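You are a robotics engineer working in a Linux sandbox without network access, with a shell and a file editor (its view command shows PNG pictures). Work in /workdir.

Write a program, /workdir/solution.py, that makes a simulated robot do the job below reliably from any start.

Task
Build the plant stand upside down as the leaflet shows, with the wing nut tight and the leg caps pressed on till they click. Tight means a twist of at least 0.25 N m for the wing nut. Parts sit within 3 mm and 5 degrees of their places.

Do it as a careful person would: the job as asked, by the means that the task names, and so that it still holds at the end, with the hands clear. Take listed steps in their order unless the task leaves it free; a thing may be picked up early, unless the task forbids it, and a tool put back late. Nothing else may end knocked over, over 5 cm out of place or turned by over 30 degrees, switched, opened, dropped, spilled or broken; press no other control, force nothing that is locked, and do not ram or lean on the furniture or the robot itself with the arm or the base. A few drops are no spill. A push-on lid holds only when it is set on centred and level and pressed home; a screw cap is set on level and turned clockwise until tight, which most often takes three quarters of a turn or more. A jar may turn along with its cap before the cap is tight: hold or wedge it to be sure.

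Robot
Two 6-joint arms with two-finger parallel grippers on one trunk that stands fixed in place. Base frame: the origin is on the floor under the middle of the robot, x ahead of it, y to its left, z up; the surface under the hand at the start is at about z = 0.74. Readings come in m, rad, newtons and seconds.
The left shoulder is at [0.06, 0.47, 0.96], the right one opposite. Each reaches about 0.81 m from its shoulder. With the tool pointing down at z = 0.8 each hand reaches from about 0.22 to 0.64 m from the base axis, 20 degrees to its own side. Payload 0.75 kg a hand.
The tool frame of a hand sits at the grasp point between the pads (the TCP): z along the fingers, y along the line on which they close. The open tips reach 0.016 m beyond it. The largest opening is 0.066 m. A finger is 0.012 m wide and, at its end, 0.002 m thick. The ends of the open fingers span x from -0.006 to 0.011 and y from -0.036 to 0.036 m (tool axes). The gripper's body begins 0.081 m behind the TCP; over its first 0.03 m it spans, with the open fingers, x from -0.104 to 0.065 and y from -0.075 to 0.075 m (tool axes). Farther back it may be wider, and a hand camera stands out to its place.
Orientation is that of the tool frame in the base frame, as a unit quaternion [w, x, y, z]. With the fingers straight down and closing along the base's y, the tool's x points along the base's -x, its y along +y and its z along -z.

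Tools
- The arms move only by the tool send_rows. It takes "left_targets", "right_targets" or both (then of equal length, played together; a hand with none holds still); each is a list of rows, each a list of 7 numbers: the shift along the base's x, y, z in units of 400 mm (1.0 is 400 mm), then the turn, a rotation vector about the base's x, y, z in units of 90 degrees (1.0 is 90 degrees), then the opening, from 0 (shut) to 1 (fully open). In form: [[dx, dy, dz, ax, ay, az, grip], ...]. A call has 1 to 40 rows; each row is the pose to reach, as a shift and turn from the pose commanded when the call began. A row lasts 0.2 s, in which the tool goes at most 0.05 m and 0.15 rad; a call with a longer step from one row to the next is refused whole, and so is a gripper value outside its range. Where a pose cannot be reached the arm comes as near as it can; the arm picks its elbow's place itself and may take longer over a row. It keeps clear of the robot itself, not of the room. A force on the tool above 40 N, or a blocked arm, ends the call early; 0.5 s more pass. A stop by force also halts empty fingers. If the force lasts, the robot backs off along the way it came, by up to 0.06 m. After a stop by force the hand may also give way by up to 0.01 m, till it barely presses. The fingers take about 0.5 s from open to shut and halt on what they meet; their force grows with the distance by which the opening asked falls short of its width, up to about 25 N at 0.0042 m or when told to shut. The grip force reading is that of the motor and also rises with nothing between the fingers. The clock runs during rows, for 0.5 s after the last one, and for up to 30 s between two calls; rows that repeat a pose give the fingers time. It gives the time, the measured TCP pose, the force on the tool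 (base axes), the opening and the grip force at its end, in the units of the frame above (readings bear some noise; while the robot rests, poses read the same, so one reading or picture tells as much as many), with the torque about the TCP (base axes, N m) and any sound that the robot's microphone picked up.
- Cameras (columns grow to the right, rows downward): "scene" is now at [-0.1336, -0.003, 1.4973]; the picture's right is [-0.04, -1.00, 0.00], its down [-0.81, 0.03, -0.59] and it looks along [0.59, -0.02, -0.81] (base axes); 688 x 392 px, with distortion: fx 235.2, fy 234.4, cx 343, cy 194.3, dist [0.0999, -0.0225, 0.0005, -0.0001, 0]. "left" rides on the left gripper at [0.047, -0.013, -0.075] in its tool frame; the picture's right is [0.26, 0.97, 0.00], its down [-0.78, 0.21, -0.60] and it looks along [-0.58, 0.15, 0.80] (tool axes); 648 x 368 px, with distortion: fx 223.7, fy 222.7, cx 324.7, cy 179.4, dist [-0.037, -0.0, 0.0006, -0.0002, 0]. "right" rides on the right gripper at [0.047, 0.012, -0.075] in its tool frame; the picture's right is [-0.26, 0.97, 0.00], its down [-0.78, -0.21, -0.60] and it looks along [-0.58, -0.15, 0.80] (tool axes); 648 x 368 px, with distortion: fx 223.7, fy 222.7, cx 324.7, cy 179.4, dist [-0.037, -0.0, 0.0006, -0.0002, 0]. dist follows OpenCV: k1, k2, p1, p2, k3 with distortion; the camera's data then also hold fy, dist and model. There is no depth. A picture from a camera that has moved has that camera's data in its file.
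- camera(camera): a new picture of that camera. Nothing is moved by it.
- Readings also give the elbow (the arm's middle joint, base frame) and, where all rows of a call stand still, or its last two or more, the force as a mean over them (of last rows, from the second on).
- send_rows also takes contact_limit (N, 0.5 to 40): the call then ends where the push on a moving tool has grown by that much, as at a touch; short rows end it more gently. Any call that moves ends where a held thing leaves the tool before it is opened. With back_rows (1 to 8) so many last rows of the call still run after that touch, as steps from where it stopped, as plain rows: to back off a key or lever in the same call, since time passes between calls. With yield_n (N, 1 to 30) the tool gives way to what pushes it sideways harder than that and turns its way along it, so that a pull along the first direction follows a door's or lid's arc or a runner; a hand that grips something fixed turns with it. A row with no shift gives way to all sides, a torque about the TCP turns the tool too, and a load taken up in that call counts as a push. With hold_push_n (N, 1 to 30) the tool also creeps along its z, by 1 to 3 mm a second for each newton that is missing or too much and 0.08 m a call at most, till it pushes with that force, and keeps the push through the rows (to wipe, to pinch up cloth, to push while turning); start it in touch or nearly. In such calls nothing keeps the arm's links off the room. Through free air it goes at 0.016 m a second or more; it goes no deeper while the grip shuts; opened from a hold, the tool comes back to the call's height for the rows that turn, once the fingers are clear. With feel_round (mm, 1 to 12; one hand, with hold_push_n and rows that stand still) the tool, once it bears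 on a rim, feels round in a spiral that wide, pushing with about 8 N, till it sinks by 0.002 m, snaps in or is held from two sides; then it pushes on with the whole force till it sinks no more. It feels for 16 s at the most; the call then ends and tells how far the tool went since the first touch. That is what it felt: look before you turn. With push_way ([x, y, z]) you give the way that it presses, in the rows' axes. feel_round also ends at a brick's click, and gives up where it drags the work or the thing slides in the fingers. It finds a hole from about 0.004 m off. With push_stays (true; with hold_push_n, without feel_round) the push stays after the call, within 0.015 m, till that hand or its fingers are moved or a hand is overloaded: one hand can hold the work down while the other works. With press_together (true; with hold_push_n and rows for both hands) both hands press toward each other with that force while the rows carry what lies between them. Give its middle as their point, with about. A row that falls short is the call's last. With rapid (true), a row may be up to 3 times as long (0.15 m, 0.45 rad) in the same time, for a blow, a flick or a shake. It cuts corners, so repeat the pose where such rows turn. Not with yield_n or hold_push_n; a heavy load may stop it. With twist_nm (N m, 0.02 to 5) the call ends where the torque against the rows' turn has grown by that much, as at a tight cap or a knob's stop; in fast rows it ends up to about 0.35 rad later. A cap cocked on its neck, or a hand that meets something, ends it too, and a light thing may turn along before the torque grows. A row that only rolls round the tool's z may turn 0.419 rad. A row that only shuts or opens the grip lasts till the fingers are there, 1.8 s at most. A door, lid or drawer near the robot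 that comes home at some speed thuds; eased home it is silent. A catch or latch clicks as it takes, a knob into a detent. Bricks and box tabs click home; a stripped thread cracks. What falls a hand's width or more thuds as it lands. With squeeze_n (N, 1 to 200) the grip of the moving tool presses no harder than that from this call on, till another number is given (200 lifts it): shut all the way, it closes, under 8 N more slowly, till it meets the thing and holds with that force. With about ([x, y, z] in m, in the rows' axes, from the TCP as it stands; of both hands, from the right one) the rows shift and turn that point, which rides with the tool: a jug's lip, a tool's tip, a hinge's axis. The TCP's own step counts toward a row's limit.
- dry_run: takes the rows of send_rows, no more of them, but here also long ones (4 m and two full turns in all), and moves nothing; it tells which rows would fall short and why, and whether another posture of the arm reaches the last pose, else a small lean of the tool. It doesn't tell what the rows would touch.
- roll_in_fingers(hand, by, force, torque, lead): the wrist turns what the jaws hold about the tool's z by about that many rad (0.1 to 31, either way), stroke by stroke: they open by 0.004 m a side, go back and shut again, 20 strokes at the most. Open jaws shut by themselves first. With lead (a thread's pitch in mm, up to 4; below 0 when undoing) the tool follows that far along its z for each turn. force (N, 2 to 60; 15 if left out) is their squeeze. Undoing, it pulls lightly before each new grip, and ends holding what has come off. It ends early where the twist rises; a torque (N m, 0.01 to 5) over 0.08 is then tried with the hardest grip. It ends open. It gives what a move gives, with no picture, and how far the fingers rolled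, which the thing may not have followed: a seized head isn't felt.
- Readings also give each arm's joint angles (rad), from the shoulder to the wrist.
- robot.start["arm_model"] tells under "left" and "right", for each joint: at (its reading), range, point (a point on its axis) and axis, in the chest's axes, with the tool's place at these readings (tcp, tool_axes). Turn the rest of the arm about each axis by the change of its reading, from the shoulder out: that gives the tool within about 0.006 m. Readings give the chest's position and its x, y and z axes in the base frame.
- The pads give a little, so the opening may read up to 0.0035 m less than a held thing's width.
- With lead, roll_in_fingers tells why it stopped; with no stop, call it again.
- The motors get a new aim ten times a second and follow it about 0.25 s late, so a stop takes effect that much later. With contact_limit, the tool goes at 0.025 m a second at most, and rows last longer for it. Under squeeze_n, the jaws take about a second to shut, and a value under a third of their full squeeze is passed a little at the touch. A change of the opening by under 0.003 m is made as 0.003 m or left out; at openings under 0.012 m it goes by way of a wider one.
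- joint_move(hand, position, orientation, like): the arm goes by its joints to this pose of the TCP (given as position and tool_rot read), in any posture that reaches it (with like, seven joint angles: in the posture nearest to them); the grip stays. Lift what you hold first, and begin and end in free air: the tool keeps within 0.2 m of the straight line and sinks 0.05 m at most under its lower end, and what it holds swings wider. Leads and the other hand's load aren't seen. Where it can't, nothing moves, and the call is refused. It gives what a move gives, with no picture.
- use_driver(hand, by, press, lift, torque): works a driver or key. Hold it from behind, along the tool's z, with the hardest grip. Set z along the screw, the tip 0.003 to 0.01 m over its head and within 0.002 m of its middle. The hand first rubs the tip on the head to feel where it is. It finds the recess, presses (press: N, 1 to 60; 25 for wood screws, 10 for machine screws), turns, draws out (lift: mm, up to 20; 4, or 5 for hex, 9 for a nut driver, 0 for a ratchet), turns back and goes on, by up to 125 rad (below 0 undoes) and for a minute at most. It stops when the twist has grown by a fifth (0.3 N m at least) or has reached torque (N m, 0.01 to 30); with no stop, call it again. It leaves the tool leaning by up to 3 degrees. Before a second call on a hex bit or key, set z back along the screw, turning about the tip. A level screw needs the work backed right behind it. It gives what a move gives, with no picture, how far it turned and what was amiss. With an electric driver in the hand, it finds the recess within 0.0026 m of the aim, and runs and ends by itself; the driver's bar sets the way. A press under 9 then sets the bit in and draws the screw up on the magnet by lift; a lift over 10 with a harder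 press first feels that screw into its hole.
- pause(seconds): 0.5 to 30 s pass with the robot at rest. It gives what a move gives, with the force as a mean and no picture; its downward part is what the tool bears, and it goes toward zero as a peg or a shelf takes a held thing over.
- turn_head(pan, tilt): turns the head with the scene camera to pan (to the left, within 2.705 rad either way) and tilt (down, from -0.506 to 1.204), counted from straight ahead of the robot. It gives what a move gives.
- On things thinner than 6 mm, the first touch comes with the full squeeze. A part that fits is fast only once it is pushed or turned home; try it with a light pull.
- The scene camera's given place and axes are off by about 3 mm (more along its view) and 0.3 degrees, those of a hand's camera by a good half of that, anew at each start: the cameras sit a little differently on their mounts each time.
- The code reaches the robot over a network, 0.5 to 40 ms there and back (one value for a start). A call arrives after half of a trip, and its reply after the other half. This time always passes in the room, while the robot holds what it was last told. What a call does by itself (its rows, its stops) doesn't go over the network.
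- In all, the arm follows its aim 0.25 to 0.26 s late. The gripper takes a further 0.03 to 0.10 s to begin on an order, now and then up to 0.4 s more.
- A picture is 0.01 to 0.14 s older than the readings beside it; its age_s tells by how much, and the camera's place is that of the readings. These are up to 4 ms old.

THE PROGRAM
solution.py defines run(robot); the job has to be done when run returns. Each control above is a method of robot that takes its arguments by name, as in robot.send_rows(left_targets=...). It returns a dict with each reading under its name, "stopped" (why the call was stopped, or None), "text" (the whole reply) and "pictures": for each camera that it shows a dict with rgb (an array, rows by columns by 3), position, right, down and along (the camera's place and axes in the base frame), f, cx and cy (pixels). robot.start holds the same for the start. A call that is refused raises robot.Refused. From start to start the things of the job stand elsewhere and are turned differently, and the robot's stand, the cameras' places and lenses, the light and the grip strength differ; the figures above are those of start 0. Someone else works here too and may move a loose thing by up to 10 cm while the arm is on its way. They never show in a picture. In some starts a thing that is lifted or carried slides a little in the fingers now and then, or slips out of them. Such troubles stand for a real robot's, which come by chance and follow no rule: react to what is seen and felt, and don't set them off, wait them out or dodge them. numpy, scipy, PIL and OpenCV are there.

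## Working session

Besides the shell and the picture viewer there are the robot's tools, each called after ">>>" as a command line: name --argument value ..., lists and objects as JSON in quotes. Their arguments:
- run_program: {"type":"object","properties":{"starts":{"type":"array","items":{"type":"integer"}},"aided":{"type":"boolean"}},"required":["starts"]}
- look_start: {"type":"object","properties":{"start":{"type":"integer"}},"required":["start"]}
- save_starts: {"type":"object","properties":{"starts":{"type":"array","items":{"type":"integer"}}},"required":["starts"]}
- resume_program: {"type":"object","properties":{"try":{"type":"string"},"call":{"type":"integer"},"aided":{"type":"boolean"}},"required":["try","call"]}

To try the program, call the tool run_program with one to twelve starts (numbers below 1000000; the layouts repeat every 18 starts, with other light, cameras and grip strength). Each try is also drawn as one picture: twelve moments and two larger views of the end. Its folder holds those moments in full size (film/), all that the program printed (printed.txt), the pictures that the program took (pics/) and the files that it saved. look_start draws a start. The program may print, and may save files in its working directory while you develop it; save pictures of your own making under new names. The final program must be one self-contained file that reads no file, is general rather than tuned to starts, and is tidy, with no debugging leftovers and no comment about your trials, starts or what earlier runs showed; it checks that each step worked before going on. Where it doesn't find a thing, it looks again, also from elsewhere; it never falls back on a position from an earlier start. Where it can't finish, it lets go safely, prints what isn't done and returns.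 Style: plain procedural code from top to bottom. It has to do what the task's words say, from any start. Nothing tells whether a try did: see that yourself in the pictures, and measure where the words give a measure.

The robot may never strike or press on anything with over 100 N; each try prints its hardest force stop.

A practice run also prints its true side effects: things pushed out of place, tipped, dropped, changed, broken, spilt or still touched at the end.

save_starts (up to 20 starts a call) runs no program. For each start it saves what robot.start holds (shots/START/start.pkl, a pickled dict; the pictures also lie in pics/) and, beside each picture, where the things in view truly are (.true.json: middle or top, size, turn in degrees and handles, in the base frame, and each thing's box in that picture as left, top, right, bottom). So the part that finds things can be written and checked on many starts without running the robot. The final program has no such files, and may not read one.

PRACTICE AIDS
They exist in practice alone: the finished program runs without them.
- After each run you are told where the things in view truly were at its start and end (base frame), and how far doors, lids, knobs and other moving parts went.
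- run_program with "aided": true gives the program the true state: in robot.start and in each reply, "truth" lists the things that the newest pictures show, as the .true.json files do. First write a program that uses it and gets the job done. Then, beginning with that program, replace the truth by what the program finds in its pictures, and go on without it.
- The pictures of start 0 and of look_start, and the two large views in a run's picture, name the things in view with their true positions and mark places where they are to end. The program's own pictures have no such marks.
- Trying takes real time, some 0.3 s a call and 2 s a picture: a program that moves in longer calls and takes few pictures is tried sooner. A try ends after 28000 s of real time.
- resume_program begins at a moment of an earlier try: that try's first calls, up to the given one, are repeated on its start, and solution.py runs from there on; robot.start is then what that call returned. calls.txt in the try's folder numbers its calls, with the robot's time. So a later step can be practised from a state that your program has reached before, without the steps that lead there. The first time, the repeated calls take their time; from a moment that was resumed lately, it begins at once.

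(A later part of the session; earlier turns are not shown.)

```bash
cd /workdir && cat src/p9_build.py
```

```text
# ---------------------------------------------------------------- setting a part on the stand
# A seat is a part's pose in the frame of the top. The entry is the height above its seat at
# which a part first meets the pins, the stud or the post.

DISC_SEAT, NUT_SEAT, CAP_SEAT = PLATE_THICK, PLATE_THICK + HUB_HEIGHT, POST_HEIGHT - 0.0143
ENTRY = dict(leg=PIN_HEIGHT, disc=STUD_HEIGHT - DISC_SEAT, nut=STUD_HEIGHT - NUT_SEAT, cap=POST_HEIGHT - CAP_SEAT)
FOCUS = dict(leg=np.array([0.038, 0.038, 0.0]), disc=np.zeros(3), nut=np.zeros(3), cap=np.zeros(3))


def sight_error(view, model, pose, others, focus):
    """How well a fit in this view would place the focus sideways."""
    points, _, normals = visible_edges(view, model, pose, others)
    slopes = edge_slopes(view, pose, points, normals)
    spread = np.linalg.inv(slopes.T @ slopes + trust(0.005, 0.005, 0.003, 0.02, 0.02, 0.05))
    effect = np.c_[np.eye(3), np.cross(np.eye(3), focus).T][:2]
    return np.sqrt(np.trace(effect @ spread @ effect.T))


def seat_costs(job, arm, kind, seats, grasps):
    """What it costs to bring a part to each seat with each grasp."""
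    top = job["top"]
    poses = (top["pose"] @ seats)[:, None] @ grasps
    blocks = [(top["model"]["boxes"], top["pose"]), TRUNK] + job["fixtures"]
    costs = hand_costs(arm, blocks, poses.reshape(-1, 4, 4), WIDTH[kind]).reshape(poses.shape[:2])
    costs[~reachable(arm, shifted(poses, UP * (ENTRY[kind] + 0.018)), 0.01)] = np.inf
    if kind == "leg":
        view = dict(arm["lens"], blind=finger_mask(arm["lens"], arm["mount"], WIDTH[kind]))
        for k, j in zip(*np.nonzero(np.isfinite(costs))):
            torque = gravity_torque(arm["hand"], backward(arm["hand"], poses[k, j]), burden_of(kind, grasps[j]))[1]
            leg, stand = inverse(grasps[j] @ arm["mount"]), inverse(shifted(poses[k, j], UP * 0.016) @ arm["mount"]) @ top["pose"]
            error = np.hypot(sight_error(view, MODELS[kind], leg, (), FOCUS[kind]),
                             sight_error(view, top["model"], stand, [(MODELS[kind]["solids"], leg)], place_of(seats[k], FOCUS[kind])))
            costs[k, j] += error / 0.0004 + 1.2 * max(0, torque - SHOULDER_STRENGTH + 0.4) + 6 * max(0, np.arccos(-grasps[j, 2, 2]) - 0.2)
            note("   option", j % 4, round(PITCHES[j // 4], 2), "torque", round(torque, 1), "sight", mm(error), round(costs[k, j], 2)) if VERBOSE else 0  #D
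    return costs


def misfit(kind, place, pose):
    """Shift and turn of a part's focus away from its place."""
    focus = frame(np.eye(3), FOCUS[kind])
    return difference(place @ focus, pose @ focus)


def sight_seat(job, arm, seat, model):
    """Where the held part belongs, as the hand camera sees it now. Round parts may keep their turn."""
    view, kind = hand_view(job, arm), arm["load"]["kind"]
    if not check_hold(job, arm, view) or np.linalg.norm(arm["hold"][:3, 2] - arm["grasp"][2, :3]) > 0.22:
        raise Setback("the %s does not sit well in the fingers" % kind)
    place = see_again(job, view, job["top"], model) @ seat
    return place @ upright(0, 0, 0, yaw_of(inverse(place) @ held_pose(arm))) if kind in ("disc", "nut") else place


def align(job, arm, seat, model, offset):
    """Steer the held part to just above its entry; gives its place."""
    kind = arm["load"]["kind"]
    arm["burden"] = burden_of(kind, inverse(arm["hold"]))
    for look in range(8):
        place = shifted(sight_seat(job, arm, seat, model), offset)
        above = shifted(place, UP * (ENTRY[kind] + 0.004))
        error = misfit(kind, above, held_pose(arm))
        note("  align", look, mm(error)) if VERBOSE else 0  #D
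        if np.linalg.norm(error * (1, 1, 0.12, 0.012, 0.012, 0.05 if kind == "leg" else 0.015)) < 0.0006 + 0.0001 * look:
            note("  aligned", look, mm(error), "call", job["calls"])  #D
            return place
        goal, focus = above @ inverse(arm["hold"]), place_of(arm["hold"], FOCUS[kind])
        if look > 1:
            goal = nudged(tool_pose(arm), 0.65 * difference(tool_pose(arm), goal))
        if error[2] < -0.002:
            settle(job, arm, shifted(tool_pose(arm), -UP * error[2]), focus)
        settle(job, arm, goal, focus, 0.0005)
    raise Setback("the %s cannot be lined up with its place" % kind)


def bear_down(job, arm, goal, focus, push):
    """Move toward a goal while pushing down with this force."""
    mass, centre = burden_of(arm["load"]["kind"], inverse(arm["hold"]))
    arm["burden"] = (mass - push / 9.81, centre)
    steer(job, arm, goal, focus, free=False)


def sink(job, arm, place, height, hardest):
    """Lower the held part to this height over its place; where it sticks, push a little harder."""
    goal, focus, push = place @ inverse(arm["hold"]), place_of(arm["hold"], FOCUS[arm["load"]["kind"]]), 0
    now = (place_of(tool_pose(arm), focus) - place_of(goal, focus))[2]
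    trace = []  #D
    while now > height + 0.0007 and push <= hardest:
        bear_down(job, arm, shifted(goal, UP * max(now - 0.003, height - 0.0015)), focus, push)
        before, now = now, (place_of(tool_pose(arm), focus) - place_of(goal, focus))[2]
        trace.append("%d:%.1f" % (push, 1000 * now))  #D
        push = 0 if before - now > 0.0012 else push + 3
    note("  sink", *trace)  #D


def insert(job, arm, seat, model, depth):
    """Line the held part up and lower it till it is this deep in; if it lands on the rim, lift it and try again."""
    kind = arm["load"]["kind"]
    for trial in range(5):
        offset = 0.0007 * about(2, 2.1 * trial)[:, 0] * (trial > 1)
        place = align(job, arm, seat, model, offset)
        sink(job, arm, place, ENTRY[kind] - depth - 0.002, 6)
        place = sight_seat(job, arm, seat, model)
        error = misfit(kind, place, held_pose(arm))
        note("  in", mm(error))  #D
        if error[2] < ENTRY[kind] - depth and np.hypot(*error[:2]) < 0.0035 and np.hypot(*error[3:5]) < 0.06:
            return place
    raise Setback("the %s does not go on" % kind)


def bring(job, arm, kind, seats, grasps, more_costs=0):
    """Fetch a part and carry it over one of these seats, which is returned."""
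    costs = seat_costs(job, arm, kind, seats, grasps) + more_costs
    grasp = fetch(job, arm, kind, grasps, costs.min(0), job["top"]["pose"] @ seats[0])
    seat = seats[costs[:, grasp].argmin()]
    goal = shifted(job["top"]["pose"] @ seat, UP * (ENTRY[kind] + 0.017)) @ inverse(arm["hold"])
    note(" bring", arm["hand"], kind, "cost", round(costs[:, grasp].min(), 2), "torque", round(gravity_torque(arm["hand"], backward(arm["hand"], goal), arm["burden"])[1], 1), "r", round(np.linalg.norm((goal[:3, 3] - SHOULDER[arm["hand"]])[:2]), 3))  #D
    if kind != "leg" or apart(held_pose(arm), job["top"]["pose"] @ seat) > 0.015:
        travel(job, arm, goal)
    return seat


def build_in(job, thing, seat):
    job["things"] = [other for other in job["things"] if other is not thing]
    job["top"]["model"] = joined_model(job["top"]["model"], placed_model(thing["model"], seat))
    job["built"].append((thing["kind"], seat))


def inspect(job, arm, thing, seat):
    """Look how far the part that was let go is from its seat."""
    view, kind = hand_view(job, arm), thing["kind"]
    stand = see_again(job, view, job["top"])
    fit = max((fit_resting(job, view, thing, pose, 2) for pose in (stand @ seat, thing["pose"])), key=merit)
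    note(" inspect", kind, fit["count"], round(fit["share"], 2), mm(misfit(kind, stand @ seat, fit["pose"])), "call", job["calls"])  #D
    if not convincing(fit):
        thing["dropped"] = True
        lose(thing)
        raise Setback("the %s is not in its place" % kind)
    thing["pose"] = fit["pose"]
    return misfit(kind, stand @ seat, fit["pose"])


def confirm(job, arm, thing, seat):
    error = inspect(job, arm, thing, seat)
    if np.abs(error[:3]).max() > 0.0022 or np.hypot(*error[3:5]) > 0.045:
        raise Setback("the %s is not right down" % thing["kind"])
    build_in(job, thing, seat)


# ---------------------------------------------------------------- getting ready

def get_bearings(job):
    """Find the table and all parts, and calibrate both arms."""
    if job["table"] is None or job["top"]["pose"] is None:
        view = scene_view(job)
        find_table(job, view)
        find_fixtures(job, view)
        find_things(job, view, ("top", "leg", "disc"))
    find_missing(job, ["top"])
    for hand in HANDS:
        if not job[hand]["calibrated"]:
            calibrate_arm(job, job[hand])
    find_missing(job, list(PATCHES))


def share_out(top_pose):
    """Hand, seat and reach for each corner: two to an arm, the right arm's and the farther one first."""
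    reach = {hand: [np.linalg.norm(((top_pose @ seat)[:3, 3] - SHOULDER[hand])[:2]) for seat in SEATS] for hand in HANDS}
    order = np.argsort(np.subtract(reach["right"], reach["left"]))
    return [(hand, SEATS[k], reach[hand][k]) for hand, corners in (("right", order[:2]), ("left", order[2:]))
            for k in sorted(corners, key=lambda k: -reach[hand][k])]


def site_cost(job, pose, spare):
    """The longest reach to a corner, weighed against how far the top juts over the table's edge.
    The left hand has to be able to stand upright over the stud."""
    elbow = backward("left", frame(pointing_down(0), pose[:3, 3] + UP * 0.065))[2] - job["left"]["offsets"][2]
    jut = -inside_table(job, apply(pose, box_corners(MODELS["top"]["boxes"][0]))).min()
    if elbow < JOINT_LOW[2] + 0.04 + 10 * spare or jut > 0.057 - spare:
        return np.inf
    reach = max(0.53, *[reach for _, _, reach in share_out(pose)])
    return reach + 2 * max(0, reach - 0.575) + max(0, jut - 0.013)


def swept(way):
    """The room that the top takes along a way through these poses."""
    return [surroundings(nudged(start, difference(start, end) * share), TOP_HALF)
            for start, end in zip(way, way[1:]) for share in np.linspace(0, 1, 2 + int(apart(start, end) / 0.025 + abs(difference(start, end)[5]) / 0.12))]


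def in_the_way(job, way):
    things = [thing for thing in job["things"] if thing is not job["top"] and thing["pose"] is not None and thing["pose"][2, 3] < TABLE + 0.015]
    points = np.array([apply(thing["pose"], np.resize(thing["model"]["points"], MODELS["leg"]["points"].shape)) for thing in things])
    return [thing for thing, gap in zip(things, clearance(swept(way), points)) if gap < (0.01 if thing["kind"] == "leg" else 0.022)] if things else []


def way_through(start, places, turn):
    """Poses of the top along a way. The stud turns it only as it slides, so a long turn takes extra strokes to and fro."""
    while True:
        gone = np.cumsum(np.linalg.norm(np.diff([start[:3, 3]] + places, axis=0), axis=1)) + 1e-6
        if abs(turn) < 2 * gone[-1]:
            return [start] + [upright(*place, yaw_of(start) + turn * share) for place, share in zip(places, gone / gone[-1])]
        places = places + [places[-1] + (0.05, 0, 0), places[-1]]


def best_way(job, immovable):
    """A straight or angled way for the top to a good site, with few things to clear off; None if it may stay."""
    start = job["top"]["pose"]
    if job["built"] and site_cost(job, start, -0.006) < 0.8:
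        return None
    skew = (yaw_of(start) + np.pi / 4) % (np.pi / 2) - np.pi / 4
    turns = [0] if abs(skew) < 0.2 or job["built"] else [0, -skew]
    sites = [upright(x, y, start[2, 3], yaw_of(start) + turn) for x in np.arange(0.35, 0.52, 0.01) for y in np.arange(-0.08, 0.15, 0.01) for turn in turns]
    costs = np.array([site_cost(job, site, 0.012) + 0.05 * apart(site, start) + 0.02 * abs(difference(site, start)[5]) for site in sites])
    best = site_cost(job, start, 0) - 0.022, None
    for k in np.argsort(costs)[:80]:
        here, there = start[:3, 3], sites[k][:3, 3]
        for bends in ([], [here + (there - here) * (1, 0, 0)], [here + (there - here) * (0, 1, 0)]):
            way, cost = way_through(start, bends + [there], difference(start, sites[k])[5]), costs[k] + 0.002 * len(bends)
            if cost < best[0]:
                cost += sum(np.inf if any(thing is other for other in immovable) else 0.008 for thing in in_the_way(job, way))
                best = min(best, (cost, way), key=lambda option: option[0])
    if np.isinf(best[0]):
        raise Setback("the way for the top cannot be cleared")
    return best[1]


def place_top(job):
    """Draw the top by its stud to where both arms can work on it, best with a pad square behind the stud."""
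    top, immovable = job["top"], []
    for _ in range(10):
        find_missing(job, ["top"])
        way = best_way(job, immovable)
        if way is None:
            return
        blockers = in_the_way(job, way)
        note("site", way[-1][:2, 3], len(way), round(site_cost(job, way[-1], 0.012), 3), "now", round(site_cost(job, top["pose"], 0), 3), [thing["kind"] for thing in blockers])  #D
        if blockers:
            if not any(put_aside(job, thing, swept(way) + [surroundings(way[-1], TOP_HALF + 0.04)]) for thing in blockers):
                immovable += blockers[:1]
            continue
        strokes = np.diff(np.array(way)[:, :3, 3], axis=0)
        askew = np.abs((top["pose"] @ GRASPS["top"])[:, :3, 0] @ strokes.T).sum(1) / np.linalg.norm(strokes, axis=1).sum()
        costs = [pick_costs(job, job[hand], top, GRASPS["top"]) + askew * (0.6 + len(job["built"]))
                 + sum(hand_costs(job[hand], obstacles(job, [top]), pose @ GRASPS["top"], WIDTH["top"]) for pose in way[1:]) for hand in HANDS]
        if np.isinf(costs).all():
            clear_round(job, nearer_arm(job, top["pose"][:3, 3]), top)
            continue
        which, grasp = np.unravel_index(np.argmin(costs), np.shape(costs))
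        arm = job[HANDS[which]]
        take_hold(job, arm, top, GRASPS["top"][grasp])
        for pose in way[1:]:
            slide(job, arm, pose)
        let_go(job, arm)
        see_again(job, hand_view(job, arm), top)
    raise Setback("the top does not stay in its place")


def gather_parts(job):
    """While the top is still bare, move the parts that the growing stand would put out of reach."""
    for _ in range(8):
        take_stock(job, list(PATCHES))
        blocks = obstacles(job) + [(MODELS["leg"]["boxes"], job["top"]["pose"] @ seat) for seat in SEATS]
        near = [thing for thing in job["things"][1:] if is_by_stand(job, thing, 0.12)]
        near = [thing for thing in near if np.isinf(pick_costs(job, owner(job, thing), thing, GRASPS[thing["kind"]], blocks)).all()
                and not (thing["kind"] == "cap" and owner(job, thing) is job["left"] and thing["pose"][1, 3] < 0)]
        if not near:
            return
        if not put_aside(job, near[0], by_stand(job, 0.01 if near[0]["kind"] == "leg" else 0.06)):
            clear_round(job, owner(job, near[0]), near[0])


def share_caps(job):
    """Give the left arm two caps while the bare top can serve to pass them over."""
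    left, grasps = job["left"], GRASPS["cap"][np.abs(GRASPS["cap"][:, 2, 2]) > 0.999]
    for _ in range(8):
        take_stock(job, ["top", "cap"])
        caps = sorted(loose(job, "cap"), key=lambda cap: reach_to(left, cap))[:2]
        far = [cap for cap in caps if pick_costs(job, left, cap, GRASPS["cap"]).min() > 0.8 and reach_to(left, cap) > 0.55]
        near = [cap for cap in caps if reach_to(left, cap) > 0.55 or is_by_stand(job, cap, 0.06)]
        if far:
            if not relocate(job, job["right"], far[0], left, GRASPS["cap"][np.abs(GRASPS["cap"][:, 2, 2]) > 0.98]):
                make_ready(job, job["right"], far[0], grasps)
        elif near:
            if not relocate(job, left, near[0], left, grasps, by_stand(job, 0.05)):
                make_ready(job, left, near[0], grasps)
        else:
            return
    raise Setback("the caps cannot be shared out")


# ---------------------------------------------------------------- the steps of the leaflet

def next_corner(job, kind):
    """The arm and the leg's seat at the next corner that lacks a part of this kind."""
    done = [seat for built, seat in job["built"] if built == kind]
    return next((job[hand], seat) for hand, seat, _ in share_out(job["top"]["pose"]) if all(apart(seat, other) > 0.01 for other in done))


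def fit_leg(job):
    place_top(job)
    arm, seat = next_corner(job, "leg")
    bring(job, arm, "leg", seat[None], GRASPS["leg"])
    leg = arm["load"]
    sink(job, arm, insert(job, arm, seat, None, 0.003), 0, 6)
    let_go(job, arm)
    confirm(job, arm, leg, seat)


def fit_disc(job):
    place_top(job)
    arm, grasps = job["left"], GRASPS["disc"][np.abs(GRASPS["disc"][:, 2, 2]) > 0.95]
    seat = bring(job, arm, "disc", upright(0, 0, DISC_SEAT, ALL_ROUND), grasps)
    disc = arm["load"]
    sink(job, arm, insert(job, arm, seat, None, 0.004), 0, 6)
    let_go(job, arm)
    confirm(job, arm, disc, upright(0, 0, DISC_SEAT))


def roll(job, arm, angle):
    """Turn the wrist alone to this angle. The nut shifts a little in the fingers, which may stop the call."""
    try:
        send_aims(job, arm, [np.r_[arm["aim"][:5], angle]])
    except Setback as setback:
        note("  roll", setback, arm["opening"])  #D
        if arm["opening"] < 0.012:
            raise


def start_nut(job, arm):
    """Set the nut on the stud, give it nearly a turn, and try with a light pull whether the thread has taken."""
    seats = upright(0, 0, NUT_SEAT, np.arange(48) * np.pi / 24)
    rolls = backward("left", (job["top"]["pose"] @ seats)[:, None] @ SCREWING_GRASPS)[..., 5] - arm["offsets"][5]
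    seat = bring(job, arm, "nut", seats, SCREWING_GRASPS, np.abs(rolls + 2.7))
    for trial in range(4):
        sink(job, arm, align(job, arm, seat, None, 0.0007 * about(2, 2.1 * trial)[:, 0] * (trial > 0)), ENTRY["nut"] - 0.001, 3)
        arm["burden"] = (-0.25, TIP)
        follow(job, arm, [true_joints(arm)], free=False)
        for _ in range(3):
            if arm["joints"][5] < 2.7:
                roll(job, arm, 2.9)
        height, arm["burden"] = tool_pose(arm)[2, 3], (0.25, TIP)
        steer(job, arm, shifted(tool_pose(arm), UP * 0.003), TIP, free=False)
        note("  pull", mm(tool_pose(arm)[2, 3] - height), "op", arm["opening"])  #D
        if not holding(arm) and arm["opening"] < 0.012:
            raise Setback("the nut has slipped")
        if tool_pose(arm)[2, 3] < height + 0.0025:
            arm["load"].update(pose=levelled(held_pose(arm), TABLE + TOP_THICK + STUD_HEIGHT - 0.001), threaded=True)
            arm.update(load=None, burden=NO_BURDEN)
            follow(job, arm, [true_joints(arm)], free=False)
            return
        raise_load(job, arm, 0.006)
        roll(job, arm, -2.7)
    raise Setback("the thread does not take")


def sight_nut(job, arm, nut):
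    """The nut's pose on the stud and its height over its seat."""
    view = hand_view(job, arm)
    stand, back = see_again(job, view, job["top"]), inverse(view["pose"])
    prior, others = trust(0.0003, 0.0003, 0.002, 0.005, 0.005, 0.3), neighbours(job, view, nut)
    for height in [(inverse(job["top"]["pose"]) @ nut["pose"])[2, 3], *np.linspace(NUT_SEAT + 0.002, STUD_HEIGHT, 3)]:
        trials = sweep(view, nut["model"], stand @ upright(0, 0, np.clip(height, NUT_SEAT, STUD_HEIGHT)), 0.003, ALL_ROUND / 2)[:3]
        fit = max((refine(view, nut["model"], back @ stand @ upright(0, 0, height + more, yaw_of(inverse(stand) @ trial)), prior, others)
                   for trial in trials for more in (0.001, -0.002)), key=merit)
        note("  nut", fit["count"], round(fit["share"], 2), mm((inverse(stand) @ view["pose"] @ fit["pose"])[:3, 3] - UP * NUT_SEAT), end=" ")  #D
        if convincing(fit):
            on_stand = inverse(stand) @ view["pose"] @ fit["pose"]
            nut.update(pose=job["top"]["pose"] @ on_stand, threaded=True)
            return stand @ on_stand, on_stand[2, 3] - NUT_SEAT
    nut.update(threaded=False, dropped=True)
    lose(nut)
    raise Setback("the nut is not to be seen on the stud")


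def look_at_stud(job, arm, nut):
    """A nut that was lost near the stud may well sit on it."""
    if nut["pose"] is None:
        nut["pose"] = job["top"]["pose"] @ upright(0, 0, STUD_HEIGHT, job["chance"].random() * np.pi)
    set_opening(job, arm, FULL_OPENING)
    travel(job, arm, backed(min(nut["pose"] @ SCREWING_GRASPS, key=lambda pose: abs(backward("left", pose)[5])), 0.02))
    try:
        sight_nut(job, arm, nut)
    except Setback:
        if nut["pose"] is not None:
            raise


def fit_nut(job):
    """Run the nut down in half turns, the last ones in small steps, till the wrist feels it tight."""
    arm, nut = job["left"], next(thing for thing in job["things"] if thing["kind"] == "nut")
    find_missing(job, ["top"])
    if nut["threaded"] or (nut["pose"] is None and np.linalg.norm((nut["last place"] - job["top"]["pose"][:3, 3])[:2]) < 0.02):
        look_at_stud(job, arm, nut)
    if not nut["threaded"]:
        start_nut(job, arm)
    for _ in range(24):
        set_opening(job, arm, FULL_OPENING)
        if arm["joints"][5] > 0:
            roll(job, arm, -0.5)
        seen, height = sight_nut(job, arm, nut)
        goals = seen @ SCREWING_GRASPS
        rolls = backward("left", goals)[:, 5] - arm["offsets"][5]
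        first = np.argmin(rolls + 10 * (rolls < -2.9))
        goal = goals[first] @ frame(np.eye(3), (-0.0008, 0, -0.001))
        roll(job, arm, rolls[first])
        if np.linalg.norm((goal - tool_pose(arm))[:3, 3]) > 0.008:
            glide(job, arm, goal)
        settle(job, arm, goal, TIP * (0, 0, 1), 0.0007)
        set_opening(job, arm, 0)
        note("q5", round(arm["joints"][5], 2), "op", arm["opening"], end=" ")  #D
        while 0.012 < arm["opening"] < 0.026 and arm["aim"][5] < 2.85 and arm["twist"] < 0.5:
            roll(job, arm, min(2.9, arm["aim"][5] + (np.clip((0.53 - arm["twist"]) / 1.6, 0.05, 0.3) if height < 0.002 else 6)))
            note("%.2f/%.2f/%.1f" % (arm["joints"][5], arm["twist"], 1000 * arm["opening"]), end=" ") if arm["twist"] > 0.14 or height > 0.002 else 0  #D
        note()  #D
        if arm["twist"] >= 0.5:
            follow(job, arm, [true_joints(arm)], free=False)
            set_opening(job, arm, FULL_OPENING)
            if sight_nut(job, arm, nut)[1] < 0.0015:
                glide(job, arm, backed(tool_pose(arm), HOVER))
                build_in(job, nut, inverse(job["top"]["pose"]) @ nut["pose"])
                return
    raise Setback("the nut does not get tight")


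def press(job, arm, pushes):
    """Push straight down, harder and harder, till the click is heard."""
    for push in pushes:
        if "snap" not in job["heard"]:
            arm["burden"] = (-push / 9.81, TIP)
            steer(job, arm, shifted(tool_pose(arm), -UP * 0.002), TIP, free=False)
            note("  press", push, mm(place_of(tool_pose(arm), TIP)), arm["force"], job["heard"])  #D


def press_with_tips(job, arm, cap):
    """Press a cap that sits loose on its post with the shut fingertips."""
    goal = cap["pose"] @ upright(0, 0, CAP_HEIGHT) @ frame(inverse(cap["pose"])[:3, :3] @ tool_pose(arm)[:3, :3], np.zeros(3)) @ frame(np.eye(3), -TIP)
    set_opening(job, arm, 0.008)
    glide(job, arm, shifted(goal, UP * 0.005))
    settle(job, arm, shifted(goal, UP * 0.005))
    press(job, arm, (3, 3, 6, 10, 15, 20, 24, 28, 32))
    arm["burden"] = NO_BURDEN
    glide(job, arm, backed(tool_pose(arm), HOVER))


def fit_cap(job):
    find_missing(job, ["top"])
    arm, corner = next_corner(job, "cap")
    model = joined_model(job["top"]["model"], dict(placed_model(MODELS["leg"], corner), solids=[], boxes=[]))
    seat = bring(job, arm, "cap", corner @ upright(0, 0, CAP_SEAT, QUARTERS), GRASPS["cap"])
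    cap, job["heard"] = arm["load"], ""
    try:
        sink(job, arm, insert(job, arm, seat, model, 0.004), 0, 3)
        press(job, arm, (10, 15, 20, 24, 28))
        let_go(job, arm)
        if "snap" not in job["heard"]:
            inspect(job, arm, cap, seat)
            press_with_tips(job, arm, cap)
    except Setback:
        if "snap" not in job["heard"]:
            raise
        arm["load"] = None
    error = inspect(job, arm, cap, seat) if "snap" not in job["heard"] else np.zeros(6)
    note("  cap", mm(inspect(job, arm, cap, seat)))  #D
    if np.abs(error[:3]).max() > 0.001:
        raise Setback("the cap has not clicked")
    build_in(job, cap, seat)


# ---------------------------------------------------------------- the whole job

def put_back(job, arm):
    """Set down what the hand holds, on a free spot if there is one. A cap may have been the wrong way up."""
    thing = arm["load"]
    thing["dropped"] |= thing["kind"] == "cap"
    if thing is job["top"] or lowest_of(thing, held_pose(arm)) < TABLE + 0.004:
        return let_go(job, arm)
    raise_load(job, arm, 0.015)
    thing["pose"] = held_pose(arm)
    rest = np.eye(4) if tilt_of(thing["pose"]) < 0.8 else shifted(thing["pose"], -UP * lowest_of(thing, thing["pose"]))
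    grasps = np.array([inverse(arm["hold"]), arm["grasp"]])
    plan = choose_spot(job, arm, thing, grasps, np.array([0, 2]), rest, arm, grasps[:0], by_stand(job))
    if plan and not arm["stuck"]:
        arm["stuck"] = True
        set_down(job, arm, plan[1])
    else:
        sink(job, arm, shifted(thing["pose"], UP * (TABLE - lowest_of(thing, thing["pose"]))), 0, 6)
        let_go(job, arm)
        thing["dropped"] = True
    arm["stuck"] = False


def on_axis(job, pose, seats):
    """Whether a thing stands upright on the axis of one of these seats."""
    top = job["top"]["pose"]
    return top is not None and tilt_of(pose) < 0.15 and any(apart(pose, top @ seat) < 0.005 for seat in seats)


def look_below(job, arm):
    """What has slipped out may lie right below the fingers, on its seat even; if not, it has to be looked for."""
    thing, pose, kind = arm["load"], held_pose(arm), arm["load"]["kind"]
    thing.update(dropped=thing is not job["top"], pose=pose)
    lose(thing)
    arm.update(load=None, burden=NO_BURDEN, stuck=False)
    open_and_leave(job, arm)
    view = hand_view(job, arm)
    fit = max((fit_resting(job, view, thing, shifted(pose, -UP * fall), 3) for fall in np.arange(0, 0.04, 0.006)), key=merit)
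    note("  below", fit["count"], round(fit["share"], 2), mm(difference(pose, fit["pose"])))  #D
    seated = on_axis(job, fit["pose"], SEATS if kind in ("leg", "cap") else [np.eye(4)])
    landed = kind != "cap" and lowest_of(thing, fit["pose"]) < support_height(job, fit["pose"][:3, 3]) + 0.015
    if convincing(fit) and (seated or landed):
        thing.update(pose=at_rest(job, thing, fit["pose"]), dropped=kind not in ("top", "cap"), threaded=kind == "nut" and seated)


def free_hands(job):
    """After a setback: set down what is still held, and note what has slipped out."""
    for hand in HANDS:
        arm = job[hand]
        if arm["load"] and holding(arm):
            put_back(job, arm)
        elif arm["load"]:
            look_below(job, arm)
        elif arm["grip"] == 0:
            arm["burden"] = NO_BURDEN
            open_and_leave(job, arm)


def attempt(job, step):
    """Take a step up to eight times; gives what stood in its way the last time, or None."""
    trouble = None
    for _ in range(8):
        note("==", step.__name__, "call", job["calls"], "t", round(time.process_time())); keep_state(job, step)  #D
        try:
            free_hands(job)
            step(job)
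            return None
        except Setback as setback:
            trouble = setback
            note("SETBACK", setback, "call", job["calls"]); TROUBLES.append("%s %d: %s" % (step.__name__, job["calls"], setback))  #D
    return trouble


def withdraw(job):
    free_hands(job)
    for hand in HANDS:
        park(job, job[hand])


def begin(robot):
    kinds = ["top"] + 4 * ["leg"] + ["disc", "nut"] + 4 * ["cap"]
    things = [{"kind": kind, "model": MODELS[kind], "pose": None, "last place": np.array([0.4, 0.0, TABLE]),
               "seen before": False, "zone": [], "dropped": False, "threaded": False} for kind in kinds]
    job = dict(robot=robot, things=things, top=things[0], built=[], table=None, fixtures=[], heard="", chance=np.random.default_rng(0))
    for hand in HANDS:
        job[hand] = dict(hand=hand, offsets=np.zeros(6), bias=np.zeros((2, 6)), mount=CAMERA_MOUNT[hand], calibrated=False,
                         parked=False, stuck=False, bumps=[], grip=1.0, width=0.0, load=None, burden=NO_BURDEN)
    take_readings(job, robot.start)
    for hand in HANDS:
        calibrate_mount(job[hand], robot.start["pictures"][hand])
        take_charge(job, job[hand])
    return job


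STEPS = ([("finding the parts", get_bearings), ("placing the top", place_top), ("gathering the parts", gather_parts),
          ("sharing out the caps", share_caps)]
         + 4 * [("a leg", fit_leg)] + [("the disc", fit_disc), ("the wing nut", fit_nut)] + 4 * [("a cap", fit_cap)])


def run(robot):
    job = begin(robot)
    robot.turn_head(pan=0.0, tilt=0.95)
    job["calls"] += 1  #D
    for k, (_, step) in enumerate(STEPS):
        trouble = attempt(job, step)
        if trouble:
            print("Stopped, because %s. Not done: %s." % (trouble, ", ".join(name for name, _ in STEPS[k:])))
            break
    else:
        print("The stand is built.")
    attempt(job, withdraw)
```

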